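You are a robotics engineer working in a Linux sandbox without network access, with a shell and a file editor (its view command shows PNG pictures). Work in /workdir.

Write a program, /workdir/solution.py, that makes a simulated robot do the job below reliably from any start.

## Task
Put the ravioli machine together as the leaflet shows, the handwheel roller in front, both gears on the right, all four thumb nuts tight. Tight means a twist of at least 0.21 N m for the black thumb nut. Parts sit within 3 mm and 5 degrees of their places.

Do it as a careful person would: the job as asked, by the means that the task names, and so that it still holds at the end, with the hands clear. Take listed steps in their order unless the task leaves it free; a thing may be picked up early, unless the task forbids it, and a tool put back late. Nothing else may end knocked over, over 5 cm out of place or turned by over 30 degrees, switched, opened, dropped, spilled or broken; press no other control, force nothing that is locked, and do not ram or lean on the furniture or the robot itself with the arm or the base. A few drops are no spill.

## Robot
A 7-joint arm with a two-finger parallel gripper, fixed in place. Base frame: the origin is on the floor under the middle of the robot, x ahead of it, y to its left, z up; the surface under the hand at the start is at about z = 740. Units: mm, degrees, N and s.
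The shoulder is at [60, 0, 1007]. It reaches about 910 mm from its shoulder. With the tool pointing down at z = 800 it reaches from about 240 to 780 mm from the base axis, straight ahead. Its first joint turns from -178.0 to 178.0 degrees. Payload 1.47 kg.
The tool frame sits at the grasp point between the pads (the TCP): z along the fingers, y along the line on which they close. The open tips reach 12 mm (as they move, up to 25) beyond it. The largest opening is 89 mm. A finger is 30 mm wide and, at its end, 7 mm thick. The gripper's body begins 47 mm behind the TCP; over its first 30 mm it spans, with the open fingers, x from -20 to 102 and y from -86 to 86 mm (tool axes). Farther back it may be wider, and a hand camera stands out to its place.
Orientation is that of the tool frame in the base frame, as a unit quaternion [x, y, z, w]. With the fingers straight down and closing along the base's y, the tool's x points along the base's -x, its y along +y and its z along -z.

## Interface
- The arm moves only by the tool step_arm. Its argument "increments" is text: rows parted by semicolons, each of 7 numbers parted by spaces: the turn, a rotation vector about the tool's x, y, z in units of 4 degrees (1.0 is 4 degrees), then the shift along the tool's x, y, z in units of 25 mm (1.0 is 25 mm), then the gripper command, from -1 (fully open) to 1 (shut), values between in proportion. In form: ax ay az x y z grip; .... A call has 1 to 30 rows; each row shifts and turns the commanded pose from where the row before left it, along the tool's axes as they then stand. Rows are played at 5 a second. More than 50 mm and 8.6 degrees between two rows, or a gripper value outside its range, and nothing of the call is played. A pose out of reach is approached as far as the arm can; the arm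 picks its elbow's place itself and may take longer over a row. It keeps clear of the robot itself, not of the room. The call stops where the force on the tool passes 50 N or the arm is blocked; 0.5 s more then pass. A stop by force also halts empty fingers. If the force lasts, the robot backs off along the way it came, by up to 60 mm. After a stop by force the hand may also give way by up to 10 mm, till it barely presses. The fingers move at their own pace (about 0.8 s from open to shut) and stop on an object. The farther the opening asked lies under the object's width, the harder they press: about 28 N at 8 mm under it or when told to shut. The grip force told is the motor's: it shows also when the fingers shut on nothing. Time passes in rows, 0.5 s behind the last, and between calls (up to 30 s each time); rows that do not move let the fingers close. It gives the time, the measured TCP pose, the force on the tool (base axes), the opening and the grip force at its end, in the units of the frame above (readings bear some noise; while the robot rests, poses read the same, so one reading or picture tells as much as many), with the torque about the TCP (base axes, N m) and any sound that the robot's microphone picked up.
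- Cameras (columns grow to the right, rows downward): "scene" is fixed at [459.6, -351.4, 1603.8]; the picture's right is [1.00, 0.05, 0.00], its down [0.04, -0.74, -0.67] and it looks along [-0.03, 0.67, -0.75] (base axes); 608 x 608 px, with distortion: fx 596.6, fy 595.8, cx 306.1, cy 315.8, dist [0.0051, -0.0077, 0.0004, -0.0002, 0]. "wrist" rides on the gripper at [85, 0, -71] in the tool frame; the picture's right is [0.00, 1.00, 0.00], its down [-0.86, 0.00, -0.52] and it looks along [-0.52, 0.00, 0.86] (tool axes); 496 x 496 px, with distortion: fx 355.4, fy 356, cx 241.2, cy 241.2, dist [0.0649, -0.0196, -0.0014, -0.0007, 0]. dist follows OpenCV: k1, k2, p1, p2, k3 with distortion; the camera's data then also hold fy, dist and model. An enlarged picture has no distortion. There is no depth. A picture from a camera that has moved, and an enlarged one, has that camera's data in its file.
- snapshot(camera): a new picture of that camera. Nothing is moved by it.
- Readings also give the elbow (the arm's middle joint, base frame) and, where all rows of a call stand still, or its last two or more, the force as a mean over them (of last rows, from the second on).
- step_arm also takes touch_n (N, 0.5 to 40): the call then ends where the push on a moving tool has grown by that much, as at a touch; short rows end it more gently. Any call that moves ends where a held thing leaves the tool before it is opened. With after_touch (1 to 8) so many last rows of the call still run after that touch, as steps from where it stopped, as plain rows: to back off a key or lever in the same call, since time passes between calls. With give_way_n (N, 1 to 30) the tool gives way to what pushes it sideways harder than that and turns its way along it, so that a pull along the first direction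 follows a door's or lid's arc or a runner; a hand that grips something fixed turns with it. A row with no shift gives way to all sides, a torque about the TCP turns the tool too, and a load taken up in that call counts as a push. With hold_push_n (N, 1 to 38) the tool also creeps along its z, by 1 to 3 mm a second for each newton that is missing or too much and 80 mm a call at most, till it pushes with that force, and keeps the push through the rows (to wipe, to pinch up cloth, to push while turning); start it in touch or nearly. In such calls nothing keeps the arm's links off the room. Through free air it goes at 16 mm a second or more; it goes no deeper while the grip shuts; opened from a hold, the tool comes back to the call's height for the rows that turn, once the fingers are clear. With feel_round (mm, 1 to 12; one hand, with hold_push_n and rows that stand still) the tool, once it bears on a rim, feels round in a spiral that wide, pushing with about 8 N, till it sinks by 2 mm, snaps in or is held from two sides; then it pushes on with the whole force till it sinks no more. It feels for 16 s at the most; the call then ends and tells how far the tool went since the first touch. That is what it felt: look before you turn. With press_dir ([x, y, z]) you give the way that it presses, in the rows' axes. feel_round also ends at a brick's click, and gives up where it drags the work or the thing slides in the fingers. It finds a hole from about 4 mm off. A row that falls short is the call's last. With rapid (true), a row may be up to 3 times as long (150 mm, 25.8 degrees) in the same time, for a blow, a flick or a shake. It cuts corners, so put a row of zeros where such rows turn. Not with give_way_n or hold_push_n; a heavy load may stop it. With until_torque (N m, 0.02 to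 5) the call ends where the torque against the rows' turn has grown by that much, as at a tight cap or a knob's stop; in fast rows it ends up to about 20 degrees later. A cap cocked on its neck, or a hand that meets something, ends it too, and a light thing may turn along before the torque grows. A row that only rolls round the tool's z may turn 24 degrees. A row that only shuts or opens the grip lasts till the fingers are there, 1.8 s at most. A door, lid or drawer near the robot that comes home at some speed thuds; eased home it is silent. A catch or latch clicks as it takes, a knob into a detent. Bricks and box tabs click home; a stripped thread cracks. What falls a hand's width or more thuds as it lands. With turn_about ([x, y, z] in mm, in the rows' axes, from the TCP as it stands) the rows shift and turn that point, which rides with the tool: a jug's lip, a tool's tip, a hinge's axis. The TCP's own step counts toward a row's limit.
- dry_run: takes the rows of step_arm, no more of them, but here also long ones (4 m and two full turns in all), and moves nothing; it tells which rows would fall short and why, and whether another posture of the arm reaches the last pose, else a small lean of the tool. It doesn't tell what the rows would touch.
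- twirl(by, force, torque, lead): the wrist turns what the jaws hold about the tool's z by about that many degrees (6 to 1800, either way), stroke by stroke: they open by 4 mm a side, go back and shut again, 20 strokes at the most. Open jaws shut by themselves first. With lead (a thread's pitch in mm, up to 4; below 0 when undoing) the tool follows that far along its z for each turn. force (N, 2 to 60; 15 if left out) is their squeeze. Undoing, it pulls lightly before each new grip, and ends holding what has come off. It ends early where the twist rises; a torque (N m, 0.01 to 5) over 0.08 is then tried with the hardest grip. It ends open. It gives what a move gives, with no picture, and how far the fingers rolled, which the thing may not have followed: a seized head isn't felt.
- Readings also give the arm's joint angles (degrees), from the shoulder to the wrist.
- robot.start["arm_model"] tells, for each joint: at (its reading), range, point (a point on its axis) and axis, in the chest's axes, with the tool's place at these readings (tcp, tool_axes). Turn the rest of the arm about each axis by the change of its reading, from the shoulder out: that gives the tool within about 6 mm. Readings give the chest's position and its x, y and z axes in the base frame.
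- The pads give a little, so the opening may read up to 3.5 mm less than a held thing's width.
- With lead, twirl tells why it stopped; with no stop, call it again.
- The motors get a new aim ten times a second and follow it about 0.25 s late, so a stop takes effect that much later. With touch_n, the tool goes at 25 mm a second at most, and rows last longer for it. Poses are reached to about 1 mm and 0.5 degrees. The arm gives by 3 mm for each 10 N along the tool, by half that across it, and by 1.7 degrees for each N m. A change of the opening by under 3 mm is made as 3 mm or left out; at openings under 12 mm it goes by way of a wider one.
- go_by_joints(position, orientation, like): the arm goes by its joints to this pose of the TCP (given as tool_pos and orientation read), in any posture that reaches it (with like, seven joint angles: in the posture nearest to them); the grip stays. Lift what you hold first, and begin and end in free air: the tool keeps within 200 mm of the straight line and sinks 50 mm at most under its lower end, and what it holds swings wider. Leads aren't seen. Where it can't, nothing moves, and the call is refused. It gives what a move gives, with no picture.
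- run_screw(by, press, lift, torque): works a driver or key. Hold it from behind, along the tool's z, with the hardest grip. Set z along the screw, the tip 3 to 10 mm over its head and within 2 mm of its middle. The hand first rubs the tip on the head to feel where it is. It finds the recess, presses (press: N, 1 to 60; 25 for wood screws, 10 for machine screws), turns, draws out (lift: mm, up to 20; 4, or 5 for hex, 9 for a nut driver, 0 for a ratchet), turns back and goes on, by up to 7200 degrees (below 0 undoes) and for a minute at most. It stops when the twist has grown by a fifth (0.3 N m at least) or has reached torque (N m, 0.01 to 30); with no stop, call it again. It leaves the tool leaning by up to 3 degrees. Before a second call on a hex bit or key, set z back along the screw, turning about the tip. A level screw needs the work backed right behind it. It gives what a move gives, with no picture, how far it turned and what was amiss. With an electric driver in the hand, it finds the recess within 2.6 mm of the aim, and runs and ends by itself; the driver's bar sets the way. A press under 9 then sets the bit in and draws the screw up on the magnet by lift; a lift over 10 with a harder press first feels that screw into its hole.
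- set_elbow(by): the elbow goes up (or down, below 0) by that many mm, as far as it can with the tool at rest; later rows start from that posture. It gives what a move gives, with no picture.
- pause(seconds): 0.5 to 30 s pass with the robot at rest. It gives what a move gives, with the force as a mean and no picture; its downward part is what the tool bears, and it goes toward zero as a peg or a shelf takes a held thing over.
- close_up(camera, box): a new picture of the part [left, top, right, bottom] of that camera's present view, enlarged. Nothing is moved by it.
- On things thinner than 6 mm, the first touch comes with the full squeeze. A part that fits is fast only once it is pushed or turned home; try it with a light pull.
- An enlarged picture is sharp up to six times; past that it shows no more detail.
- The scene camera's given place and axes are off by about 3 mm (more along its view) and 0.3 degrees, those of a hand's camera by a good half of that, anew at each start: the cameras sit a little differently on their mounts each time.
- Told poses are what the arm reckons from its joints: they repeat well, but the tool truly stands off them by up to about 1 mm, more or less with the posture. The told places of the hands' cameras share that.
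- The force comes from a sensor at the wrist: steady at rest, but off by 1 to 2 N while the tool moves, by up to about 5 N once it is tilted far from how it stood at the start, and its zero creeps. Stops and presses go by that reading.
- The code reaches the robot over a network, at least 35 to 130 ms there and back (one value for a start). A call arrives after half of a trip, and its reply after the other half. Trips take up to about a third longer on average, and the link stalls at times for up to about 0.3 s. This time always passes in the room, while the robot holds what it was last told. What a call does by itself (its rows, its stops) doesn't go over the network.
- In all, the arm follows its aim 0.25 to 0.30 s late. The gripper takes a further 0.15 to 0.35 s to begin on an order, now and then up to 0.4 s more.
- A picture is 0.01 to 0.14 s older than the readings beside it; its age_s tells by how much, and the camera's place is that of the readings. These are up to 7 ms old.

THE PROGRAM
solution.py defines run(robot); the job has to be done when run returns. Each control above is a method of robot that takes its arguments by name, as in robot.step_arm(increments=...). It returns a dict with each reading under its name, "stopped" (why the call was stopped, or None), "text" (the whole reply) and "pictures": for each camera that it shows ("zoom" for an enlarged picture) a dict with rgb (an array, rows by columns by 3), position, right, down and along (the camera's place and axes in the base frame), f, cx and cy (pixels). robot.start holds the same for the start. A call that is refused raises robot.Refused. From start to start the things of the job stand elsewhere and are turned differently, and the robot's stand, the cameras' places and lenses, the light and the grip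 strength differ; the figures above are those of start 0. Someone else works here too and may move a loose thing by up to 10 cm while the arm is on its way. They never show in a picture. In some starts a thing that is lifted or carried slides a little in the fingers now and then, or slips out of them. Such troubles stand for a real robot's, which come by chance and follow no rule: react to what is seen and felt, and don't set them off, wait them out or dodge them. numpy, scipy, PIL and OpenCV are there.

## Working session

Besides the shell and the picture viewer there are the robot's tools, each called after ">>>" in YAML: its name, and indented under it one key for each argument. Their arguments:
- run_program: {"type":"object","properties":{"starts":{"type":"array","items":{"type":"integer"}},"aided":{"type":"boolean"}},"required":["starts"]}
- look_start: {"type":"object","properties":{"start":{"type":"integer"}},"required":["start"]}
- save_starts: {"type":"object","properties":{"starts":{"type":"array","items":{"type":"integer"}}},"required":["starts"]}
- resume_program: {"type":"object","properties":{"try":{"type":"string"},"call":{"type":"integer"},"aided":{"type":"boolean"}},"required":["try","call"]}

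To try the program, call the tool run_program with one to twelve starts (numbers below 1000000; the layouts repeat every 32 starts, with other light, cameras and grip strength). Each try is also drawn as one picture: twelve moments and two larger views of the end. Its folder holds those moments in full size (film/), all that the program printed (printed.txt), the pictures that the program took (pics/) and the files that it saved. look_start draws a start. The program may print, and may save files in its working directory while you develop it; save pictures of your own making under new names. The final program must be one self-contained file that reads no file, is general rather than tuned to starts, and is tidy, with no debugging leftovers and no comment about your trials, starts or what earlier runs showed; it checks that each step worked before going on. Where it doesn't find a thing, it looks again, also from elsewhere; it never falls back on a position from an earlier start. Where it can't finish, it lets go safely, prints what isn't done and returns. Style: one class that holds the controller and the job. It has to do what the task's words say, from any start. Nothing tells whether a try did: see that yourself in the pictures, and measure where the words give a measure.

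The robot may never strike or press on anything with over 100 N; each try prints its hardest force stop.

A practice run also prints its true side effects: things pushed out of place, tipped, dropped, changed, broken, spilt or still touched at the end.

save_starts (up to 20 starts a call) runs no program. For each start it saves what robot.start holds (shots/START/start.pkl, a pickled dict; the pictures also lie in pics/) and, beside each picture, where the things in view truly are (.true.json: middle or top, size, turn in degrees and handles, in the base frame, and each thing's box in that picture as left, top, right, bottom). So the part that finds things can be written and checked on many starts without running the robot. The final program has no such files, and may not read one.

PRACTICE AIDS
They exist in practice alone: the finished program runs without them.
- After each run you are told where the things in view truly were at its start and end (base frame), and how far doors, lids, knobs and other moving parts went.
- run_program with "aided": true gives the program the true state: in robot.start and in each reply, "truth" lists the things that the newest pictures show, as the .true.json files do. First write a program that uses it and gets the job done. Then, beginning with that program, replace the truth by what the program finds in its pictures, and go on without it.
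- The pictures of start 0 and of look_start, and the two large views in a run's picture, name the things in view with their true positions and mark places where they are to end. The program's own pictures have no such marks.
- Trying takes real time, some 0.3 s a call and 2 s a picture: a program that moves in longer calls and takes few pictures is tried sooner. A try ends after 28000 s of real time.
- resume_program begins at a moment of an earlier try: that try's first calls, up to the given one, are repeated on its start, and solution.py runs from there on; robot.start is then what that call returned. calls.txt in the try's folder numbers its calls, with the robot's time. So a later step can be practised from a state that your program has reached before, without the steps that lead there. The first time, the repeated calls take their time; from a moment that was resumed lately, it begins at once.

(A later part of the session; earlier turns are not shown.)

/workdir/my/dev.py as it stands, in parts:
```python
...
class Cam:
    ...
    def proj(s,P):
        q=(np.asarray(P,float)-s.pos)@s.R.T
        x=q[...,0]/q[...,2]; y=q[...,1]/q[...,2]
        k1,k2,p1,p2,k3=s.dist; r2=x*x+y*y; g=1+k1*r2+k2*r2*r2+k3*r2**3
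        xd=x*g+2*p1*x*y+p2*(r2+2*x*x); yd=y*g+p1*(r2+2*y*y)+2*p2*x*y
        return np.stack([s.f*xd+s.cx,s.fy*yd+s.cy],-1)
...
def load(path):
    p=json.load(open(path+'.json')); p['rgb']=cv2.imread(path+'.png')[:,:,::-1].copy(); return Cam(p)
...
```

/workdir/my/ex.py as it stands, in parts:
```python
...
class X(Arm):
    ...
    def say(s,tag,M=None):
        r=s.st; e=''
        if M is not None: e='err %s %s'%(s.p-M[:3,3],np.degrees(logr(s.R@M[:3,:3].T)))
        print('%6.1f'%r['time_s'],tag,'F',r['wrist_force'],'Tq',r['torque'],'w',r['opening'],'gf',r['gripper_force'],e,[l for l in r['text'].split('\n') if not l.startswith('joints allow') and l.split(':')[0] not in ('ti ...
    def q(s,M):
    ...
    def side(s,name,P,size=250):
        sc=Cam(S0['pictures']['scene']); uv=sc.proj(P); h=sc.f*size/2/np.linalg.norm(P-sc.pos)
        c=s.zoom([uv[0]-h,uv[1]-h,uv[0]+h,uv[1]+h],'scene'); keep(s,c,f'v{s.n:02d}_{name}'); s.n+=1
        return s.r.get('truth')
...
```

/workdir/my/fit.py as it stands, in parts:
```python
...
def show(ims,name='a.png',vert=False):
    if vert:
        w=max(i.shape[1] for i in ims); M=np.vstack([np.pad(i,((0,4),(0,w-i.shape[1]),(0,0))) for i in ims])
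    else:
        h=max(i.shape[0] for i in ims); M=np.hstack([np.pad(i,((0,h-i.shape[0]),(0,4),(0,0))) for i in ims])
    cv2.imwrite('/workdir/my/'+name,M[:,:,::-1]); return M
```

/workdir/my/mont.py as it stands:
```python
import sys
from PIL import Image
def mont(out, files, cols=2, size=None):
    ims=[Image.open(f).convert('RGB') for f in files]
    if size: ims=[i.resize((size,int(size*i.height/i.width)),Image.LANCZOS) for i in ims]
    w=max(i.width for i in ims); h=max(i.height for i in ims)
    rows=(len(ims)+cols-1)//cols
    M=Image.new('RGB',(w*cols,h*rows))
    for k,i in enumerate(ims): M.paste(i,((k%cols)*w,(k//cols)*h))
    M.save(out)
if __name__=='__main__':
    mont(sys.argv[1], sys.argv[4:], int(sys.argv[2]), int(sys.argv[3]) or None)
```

>>> run_program:
  starts: [6]
  aided: true

```text
start 6: the program ran to its end; ended at 480 s after 96 calls; force stops 2, the hardest at 80 N; side effects: none; picture: runs/013_start6/film.png
truly, at the start (base frame, mm): white lower bearing middle [363.0, 374.0, 751.0], turned 22.0 degrees; blue upper bearing middle [367.0, 314.0, 751.0], turned -70.0 degrees; white lower bearing middle [375.0, 159.0, 751.0], turned -72.0 degrees; blue upper bearing middle [549.0, 553.0, 751.0], turned -67.0 degrees; white lower bearing middle [392.0, 516.0, 751.0], turned -4.0 degrees; blue upper bearing middle [422.0, 333.0, 751.0], turned -33.0 degrees; white lower bearing middle [420.0, -51.0, 751.0], turned -53.0 degrees; blue upper bearing middle [407.0, 101.0, 751.0], turned 137.0 degrees; handwheel roller middle [552.0, 303.0, 776.0], turned -87.0 degrees; plain roller middle [632.0, 293.0, 776.0], turned -87.0 degrees; catch pan middle [514.0, -460.0, 750.0], turned -55.0 degrees; yellow finger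 guard middle [614.0, -253.0, 771.0], turned -104.0 degrees; clamp bar middle [432.0, -284.0, 754.0], turned -58.0 degrees; yellow finger guard middle [653.0, -263.0, 771.0], turned -104.0 degrees; clamp bar middle [396.0, -138.0, 754.0], turned -122.0 degrees; filling hopper middle [664.0, -44.0, 772.0], turned 84.0 degrees
truly, at the end (base frame, mm): white lower bearing middle [363.0, 374.0, 751.0], turned 22.0 degrees; blue upper bearing middle [367.0, 314.0, 751.0], turned -70.0 degrees; white lower bearing middle [375.0, 159.0, 751.0], turned -72.0 degrees; blue upper bearing middle [549.0, 553.0, 751.0], turned -67.0 degrees; white lower bearing middle [392.0, 516.0, 751.0], turned -4.0 degrees; blue upper bearing middle [422.0, 333.0, 751.0], turned -33.0 degrees; white lower bearing middle [420.0, -51.0, 751.0], turned -53.0 degrees; blue upper bearing middle [407.0, 101.0, 751.0], turned 137.0 degrees; handwheel roller middle [552.0, 303.0, 776.0], turned -87.0 degrees; plain roller middle [632.0, 293.0, 776.0], turned -87.0 degrees; catch pan middle [514.0, -460.0, 750.0], turned -55.0 degrees; yellow finger guard middle [614.0, -253.0, 771.0], turned -104.0 degrees; clamp bar middle [550.0, -35.0, 874.0], turned -90.0 degrees; yellow finger guard middle [653.0, -263.0, 771.0], turned -104.0 degrees; clamp bar middle [551.0, 135.0, 874.0], turned -90.0 degrees; filling hopper middle [664.0, -44.0, 772.0], turned 84.0 degrees
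]', 'stops so far: 1, the hardest at 80 N']
 454.4 to F [0.2, 0.2, -0.5] Tq [-0.04, 0.03, -0.04] w 41.1 gf 0.1 err [-0.1  0.4 -0.5] [0. 0. 0.] ['stops so far: 1, the hardest at 80 N']
 455.8 grip F [0.1, -0.1, -0.5] Tq [0.0, 0.01, -0.04] w 70.0 gf 0.1  ['mean force: [0.09, 0.06, -0.54]', 'stops so far: 1, the hardest at 80 N']
 460.8 go [ -4.  27.   0.  69.  -0.  84. -88.] F [0.2, 0.1, -0.5] Tq [-0.02, 0.03, -0.03] w 70.0 gf 0.1 err [ 0.8  -0.1   0.46] [0.   0.   0.16] ['stops so far: 1, the hardest at 80 N']
STOP stopped in row 7: the force on the tool passed its limit at 77 N (the readings are from after the stop); the commanded pose is now the measured one
 463.8 to F [0.6, 0.2, -0.3] Tq [-0.04, 0.09, -0.04] w 70.0 gf 0.0 err [ 6.4  -1.2  73.06] [ 0.07 -0.25  0.09] ['mean force: [0.42, 0.14, -0.37]', 'stops so far: 2, the hardest at 80 N']
STOP stopped in row 1: the force on the tool changed by as much as was asked; the commanded pose now lies on the row's line, as far along as the tool got
 466.0 down F [0.8, 0.0, 0.7] Tq [0.0, 0.07, -0.03] w 70.0 gf 0.1 err [ 6.8  -1.4  94.96] [ 0.07 -0.25  0.09] ['mean force: [0.69, 0.08, 0.81]', 'stops so far: 2, the hardest at 80 N']
 467.6 shut F [0.0, 0.2, -0.6] Tq [-0.04, 0.0, -0.03] w 0.0 gf 22.6  ['mean force: [0.14, 0.16, 0.1]', 'stops so far: 2, the hardest at 80 N']
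 470.2 to F [-13.3, 0.9, 41.7] Tq [0.04, 1.36, 0.0] w 0.0 gf 22.3 err [ 2.7   0.   29.36] [-0.14  0.33  0.09] ['mean force: [-13.96, 0.82, 41.64]', 'stops so far: 2, the hardest at 80 N']
 472.2 to F [0.2, 0.2, -0.7] Tq [-0.04, 0.02, -0.03] w 0.0 gf 22.3 err [-1.3   1.5  -0.74] [-0.26 -0.23  0.09] ['stops so far: 2, the hardest at 80 N']
 473.7 go [  6.   3.   0. 105.  -0.  72. -84.] F [0.0, -0.3, -0.3] Tq [0.03, 0.0, -0.02] w 0.0 gf 22.6 err [0.   0.   0.56] [ 0.08 -0.24 -0.16] ['stops so far: 2, the hardest at 80 N']
 475.1 to F [0.4, 0.1, -0.5] Tq [-0.02, 0.05, -0.03] w 0.0 gf 22.8 err [-0.1  -0.1   0.26] [ 0.16  0.   -0.16] ['mean force: [0.24, 0.26, -0.69]', 'stops so far: 2, the hardest at 80 N']
 476.9 down F [0.2, 0.2, -0.6] Tq [-0.03, 0.03, -0.02] w 0.0 gf 22.5 err [ 0.1  -0.3  -0.14] [ 0.16  0.   -0.16] ['stops so far: 2, the hardest at 80 N']
 478.5 grip F [0.3, 0.1, -0.6] Tq [-0.03, 0.04, -0.02] w 70.4 gf 0.0  ['mean force: [0.26, 0.14, -0.57]', 'stops so far: 2, the hardest at 80 N']
 479.7 to F [0.2, 0.3, -0.5] Tq [-0.06, 0.0, -0.03] w 70.4 gf 0.0 err [-0.1  -0.1  -0.44] [ 0.16  0.   -0.16] ['stops so far: 2, the hardest at 80 N']
```

```bash
cd /workdir/my; ./pp 013 420 | sed -n '26,80p' | grep -v -E '^ *[0-9.]+ (to|grip|go) ' | sed -e 's/Tq \[[^]]*\]//; s/mean force: \[[^]]*\]//'; python3 mont.py a.png 4 400 ../runs/013_start6/v0[0-8]*.png
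```

```text
  49.6 down F [-0.1, 0.1, 0.2]  w 40.5 gf 0.1 err [0.1  0.1  0.09] [-0.23 -0.01 -0.07] []
  50.8 shut F [0.1, 0.1, 0.4]  w 28.8 gf 27.9  ['']
  59.6 down F [0.1, 0.1, -0.3]  w 28.8 gf 28.0 err [ 0.2  -0.1   0.49] [-0.23  0.11 -0.11] []
 123.4 twirl F [-0.1, 0.2, 0.3]  w 43.6 gf 0.1 err [-0.6  -0.1  -9.41] [   0.33    0.33 -160.77] ['', 'fingers rolled: 1060.0', 'strokes: 7']
[-6.6, -3.2, 1.7, 130.9, 0.5, 52.1, 155.5]
 187.2 twirl F [0.1, -0.2, 0.0]  w 43.6 gf 0.0 err [ -0.4    0.3  -12.01] [  -0.16   -0.16 -160.89] ['', 'fingers rolled: 900.0', 'strokes: 6']
[-6.7, -2.7, 2.0, 130.8, -0.1, 52.1, 156.3]
 223.6 twirl F [0.1, 0.3, 0.0]  w 43.1 gf 0.0 err [ -0.3   -0.6  -13.01] [  -0.26   -0.26 -100.8 ] ['', 'fingers rolled: 309.0', 'strokes: 4', 'stopped: the twist at the wrist rose to the torque asked for']
[-5.0, -2.7, 0.3, 131.0, -0.3, 51.7, 96.3]
 235.9 twirl F [0.3, 0.0, -0.1]  w 41.1 gf 0.0 err [ -0.3   -0.4  -13.11] [  -0.26   -0.26 -103.97] ['', 'fingers rolled: 1.0', 'strokes: 2', 'stopped: the twist at the wrist rose to the torque asked for']
[-5.1, -2.7, 0.4, 131.0, -0.4, 51.7, 99.6]
STOP stopped in row 6: the force on the tool passed its limit at 80 N (the readings are from after the stop); the commanded pose is now the measured one
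STOP TOUCH1
 245.4 down F [0.2, -0.2, 3.5]  w 41.1 gf 0.0 err [ 1.    0.9  37.19] [-0.41 -0.06 -0.09] ['', 'stops so far: 1, the hardest at 80 N']
 246.8 shut F [0.8, 0.2, 3.5]  w 0.0 gf 16.3  ['', 'stops so far: 1, the hardest at 80 N']
STOP TOUCH1
 255.7 down F [-0.4, 0.0, 0.0]  w 0.0 gf 16.6 err [ 0.4  -0.1   1.29] [-0.09 -0.13 -0.01] ['', 'stops so far: 1, the hardest at 80 N']
 265.5 down F [0.2, 0.2, -0.3]  w 40.0 gf 0.1 err [-0.4  -0.3  -0.21] [-0.02  0.11 -0.05] ['stops so far: 1, the hardest at 80 N']
 266.7 shut F [0.1, 0.4, -0.1]  w 26.8 gf 28.1  ['', 'stops so far: 1, the hardest at 80 N']
 275.7 down F [0.1, 0.0, -0.2]  w 26.8 gf 28.5 err [-0.1  -0.2   0.39] [ 0.   0.  -0.1] ['stops so far: 1, the hardest at 80 N']
 339.6 twirl F [0.3, 0.0, -0.2]  w 41.1 gf 0.0 err [-0.3   0.2  -8.61] [   0.12   -0.18 -140.36] ['', 'stops so far: 1, the hardest at 80 N', 'fingers rolled: 1040.0', 'strokes: 7']
[15.3, 19.6, -21.5, 103.1, 8.2, 58.7, 153.6]
 401.8 twirl F [0.3, 0.1, -0.3]  w 41.1 gf 0.0 err [ -0.6   -0.2  -11.81] [   0.09   -0.32 -140.82] ['', 'stops so far: 1, the hardest at 80 N', 'fingers rolled: 900.0', 'strokes: 6']
[16.4, 19.9, -22.6, 103.5, 8.7, 58.3, 153.7]
 439.9 twirl F [-0.1, -0.1, -0.4]  w 41.1 gf 0.0 err [  0.1    0.5  -12.81] [   0.13   -0.03 -109.6 ] ['', 'stops so far: 1, the hardest at 80 N', 'fingers rolled: 351.0', 'strokes: 4', 'stopped: the twist at the wrist rose to the torque asked for']
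[20.5, 20.8, -27.4, 103.2, 11.1, 58.6, 120.9]
 452.2 twirl F [0.3, 0.2, -0.5]  w 41.1 gf 0.0 err [  0.4    0.7  -12.81] [   0.13   -0.03 -111.7 ] ['', 'stops so far: 1, the hardest at 80 N', 'fingers rolled: 1.0', 'strokes: 2', 'stopped: the twist at the wrist rose to the torque asked for']
[20.7, 20.9, -27.6, 103.1, 11.3, 58.6, 123.0]
```

View /workdir/my/a.png

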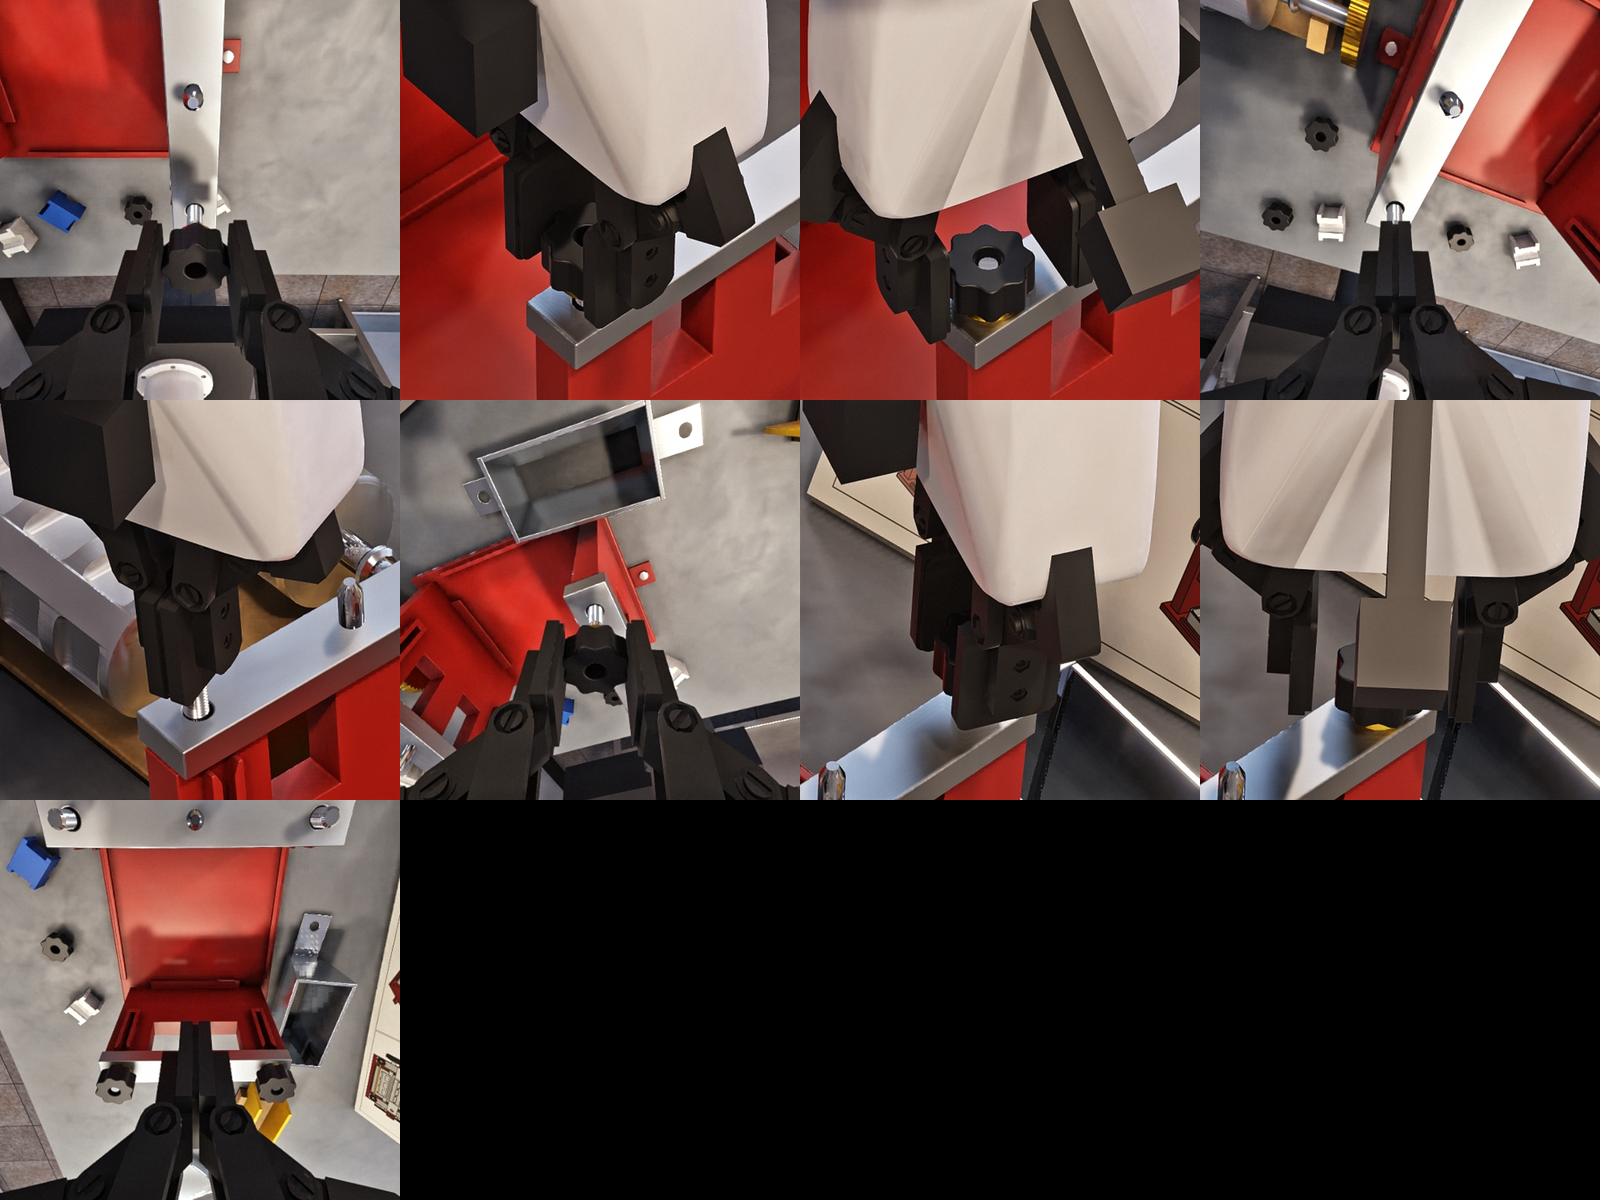

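```bash
cd /workdir/my; ls ../runs/007_start3/; python3 - <<'E'
from fit import *
import glob
fs=sorted(glob.glob('../runs/007_start3/v*.png'))
ims=[]
for f in fs:
    if 'wrist' in f: continue
    c=load(f[:-4]); j=json.load(open(f[:-4]+'.json')); R=np.array(j['tool_R']); p=np.array(j['tool_pos'])
    i=int(f.split('/v')[-1][:2])
    if i not in (1,5,7,9,10): continue
    face = i<9
    a=np.arange(-100,110,.4); b=np.arange(-190 if i==9 else -130,35,.4); A,B=np.meshgrid(a,b)
    P=np.stack([0*A,A,B],-1) if face else np.stack([A,0*A,B],-1)
    uv=(c.proj(P@R.T+p)-.5).astype('f4'); im=cv2.remap(c.rgb,uv[...,0],uv[...,1],cv2.INTER_CUBIC); im=(255*(im/255.)**0.55).astype('u1'); ov=im.copy()
    for v in range(-100,110,20): x=int((v+100)/.4); cv2.line(ov,(x,0),(x,999),(0,255,255),1); cv2.putText(im,str(v),(x+2,12),0,.4,(255,0,0),1)
    for v in range(-180,35,20): y=int((v-b[0])/.4); cv2.line(ov,(0,y),(999,y),(0,255,255),1); cv2.putText(im,str(v),(2,y-2),0,.4,(255,0,0),1)
    ims.append(cv2.addWeighted(im,.7,ov,.3,0)); print(f,j['opening'])
show([show(ims[:3]),show(ims[3:])],vert=True)
import pickle
for s in list(range(16))+[32,33,34,35]:
    st=pickle.load(open(f'../shots/{s}/start.pkl','rb')); t=json.load(open(f'../shots/{s}/pics/000_scene.true.json'))['things']
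    print(s,st['tool_pos'],np.round(st['joint angles']),st['chest position'],min(x['foot_top_z'][0] for x in t),st['pictures']['scene']['position'])
E
```

```text
calls.txt
film
film.png
pics
printed.txt
solution.py
v00_all.json
v00_all.png
v01_fing.json
v01_fing.png
v02_wrist.json
v02_wrist.png
v03_fing.json
v03_fing.png
v04_wrist.json
v04_wrist.png
v05_fing.json
v05_fing.png
v06_wrist.json
v06_wrist.png
v07_fing.json
v07_fing.png
v08_wrist.json
v08_wrist.png
v09_all.json
v09_all.png
v10_fing.json
v10_fing.png
v11_fing.json
v11_fing.png
v12_all.json
v12_all.png
v13_fing.json
v13_fing.png
v14_fing.json
v14_fing.png
../runs/007_start3/v01_fing.png 88.8
../runs/007_start3/v05_fing.png 26.8
../runs/007_start3/v07_fing.png 0.0
../runs/007_start3/v09_all.png 88.8
../runs/007_start3/v10_fing.png 88.8
0 [394.4, 192.5, 1077.3] [  67.  -21.  -30.  117.  -10.   82. -140.] [-0.1, 0.1, 1007.0] 740.0 [ 459.6 -351.4 1603.8]
1 [349.4, 352.9, 1052.0] [  50.   -4.    0.  108.    0.   76. -129.] [-0.1, -0.2, 1006.9] 740.0 [ 106.2 -669.  1549.9]
2 [37.8, 501.4, 1084.9] [ 92.   5.   0.  92.   0.  83. -88.] [0.0, -0.0, 1006.9] 740.0 [ 480.8 -302.1 1732.6]
3 [-39.3, 389.2, 1138.5] [103. -13.   1. 103.   0.  91. -76.] [0.2, -0.1, 1006.8] 740.0 [ 558.4 -812.1 1609.3]
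4 [473.3, 208.5, 1069.7] [  26.   -3.    1.  104.    0.   79. -153.] [0.0, 0.0, 1006.9] 740.0 [-329.7  359.7 1680.6]
5 [391.7, 11.8, 1091.2] [  82.  -55.  -46.  120.  -37.  102. -137.] [-0.0, -0.2, 1007.1] 740.0 [-560.5 -514.4 1541.1]
6 [410.6, 341.8, 1049.3] [  43.    2.    2.  101.   -0.   77. -136.] [-0.0, -0.0, 1007.0] 740.0 [   4.8 -589.2 1712.1]
7 [394.3, 175.1, 1142.4] [  69.  -22.  -32.  106.  -11.   93. -141.] [-0.0, -0.0, 1007.0] 740.0 [-354.9  434.9 1652.2]
8 [147.3, 326.4, 1097.9] [  75.  -27.    0.  121.    0.   86. -105.] [0.1, -0.1, 1007.1] 740.0 [ 784.6 -931.7 2212.3]
9 [425.1, 213.6, 1093.6] [  51.  -11.  -18.  107.   -4.   83. -147.] [-0.0, -0.1, 1006.9] 740.0 [ 432.2 -908.5 1733.5]
10 [256.0, 437.8, 1073.7] [  66.    0.    0.   99.    0.   81. -114.] [0.1, 0.1, 1006.9] 740.0 [ 862.2 -272.9 1575.2]
11 [409.3, 245.0, 1132.9] [  37.   -9.   -2.   99.   -0.   90. -145.] [0.1, -0.1, 1006.9] 740.0 [  18.1 -898.5 1958. ]
12 [448.6, -87.7, 1089.1] [-41. -17.  24. 113.   7.  83. 161.] [0.1, 0.0, 1007.0] 740.0 [ -26.6  494.5 1676.1]
13 [122.2, 432.8, 1116.1] [ 81.  -7.   1. 100.   0.  87. -98.] [0.1, 0.0, 1006.9] 740.0 [ 503.5 -586.8 1972.6]
14 [352.3, 106.7, 1124.2] [  66.  -38.  -30.  119.  -18.   95. -139.] [0.2, 0.0, 1007.0] 740.0 [-324.   424.3 1620.1]
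15 [283.8, 385.4, 1126.1] [  58.   -5.    2.   96.    0.   89. -120.] [0.1, -0.0, 1007.0] 740.0 [  48.8 -775.4 1553.1]
32 [386.4, 254.8, 1068.4] [  42.  -13.   -3.  114.   -1.   79. -141.] [-0.2, -0.1, 1006.9] 740.0 [-274.7  463.  1743.6]
33 [420.0, 235.7, 1051.6] [  44.  -10.   -9.  113.   -2.   76. -145.] [0.1, 0.0, 1006.8] 740.0 [  26.8 -491.9 1660.9]
34 [407.7, 344.7, 1070.4] [  43.    2.    2.   98.    0.   80. -135.] [0.1, 0.1, 1007.1] 740.0 [ 455.9 -548.8 1983.2]
35 [-129.7, 443.2, 1062.7] [113.   0.   0. 101.   0.  79. -67.] [-0.1, -0.1, 1007.0] 740.0 [-272.1  640.5 1685.1]
```

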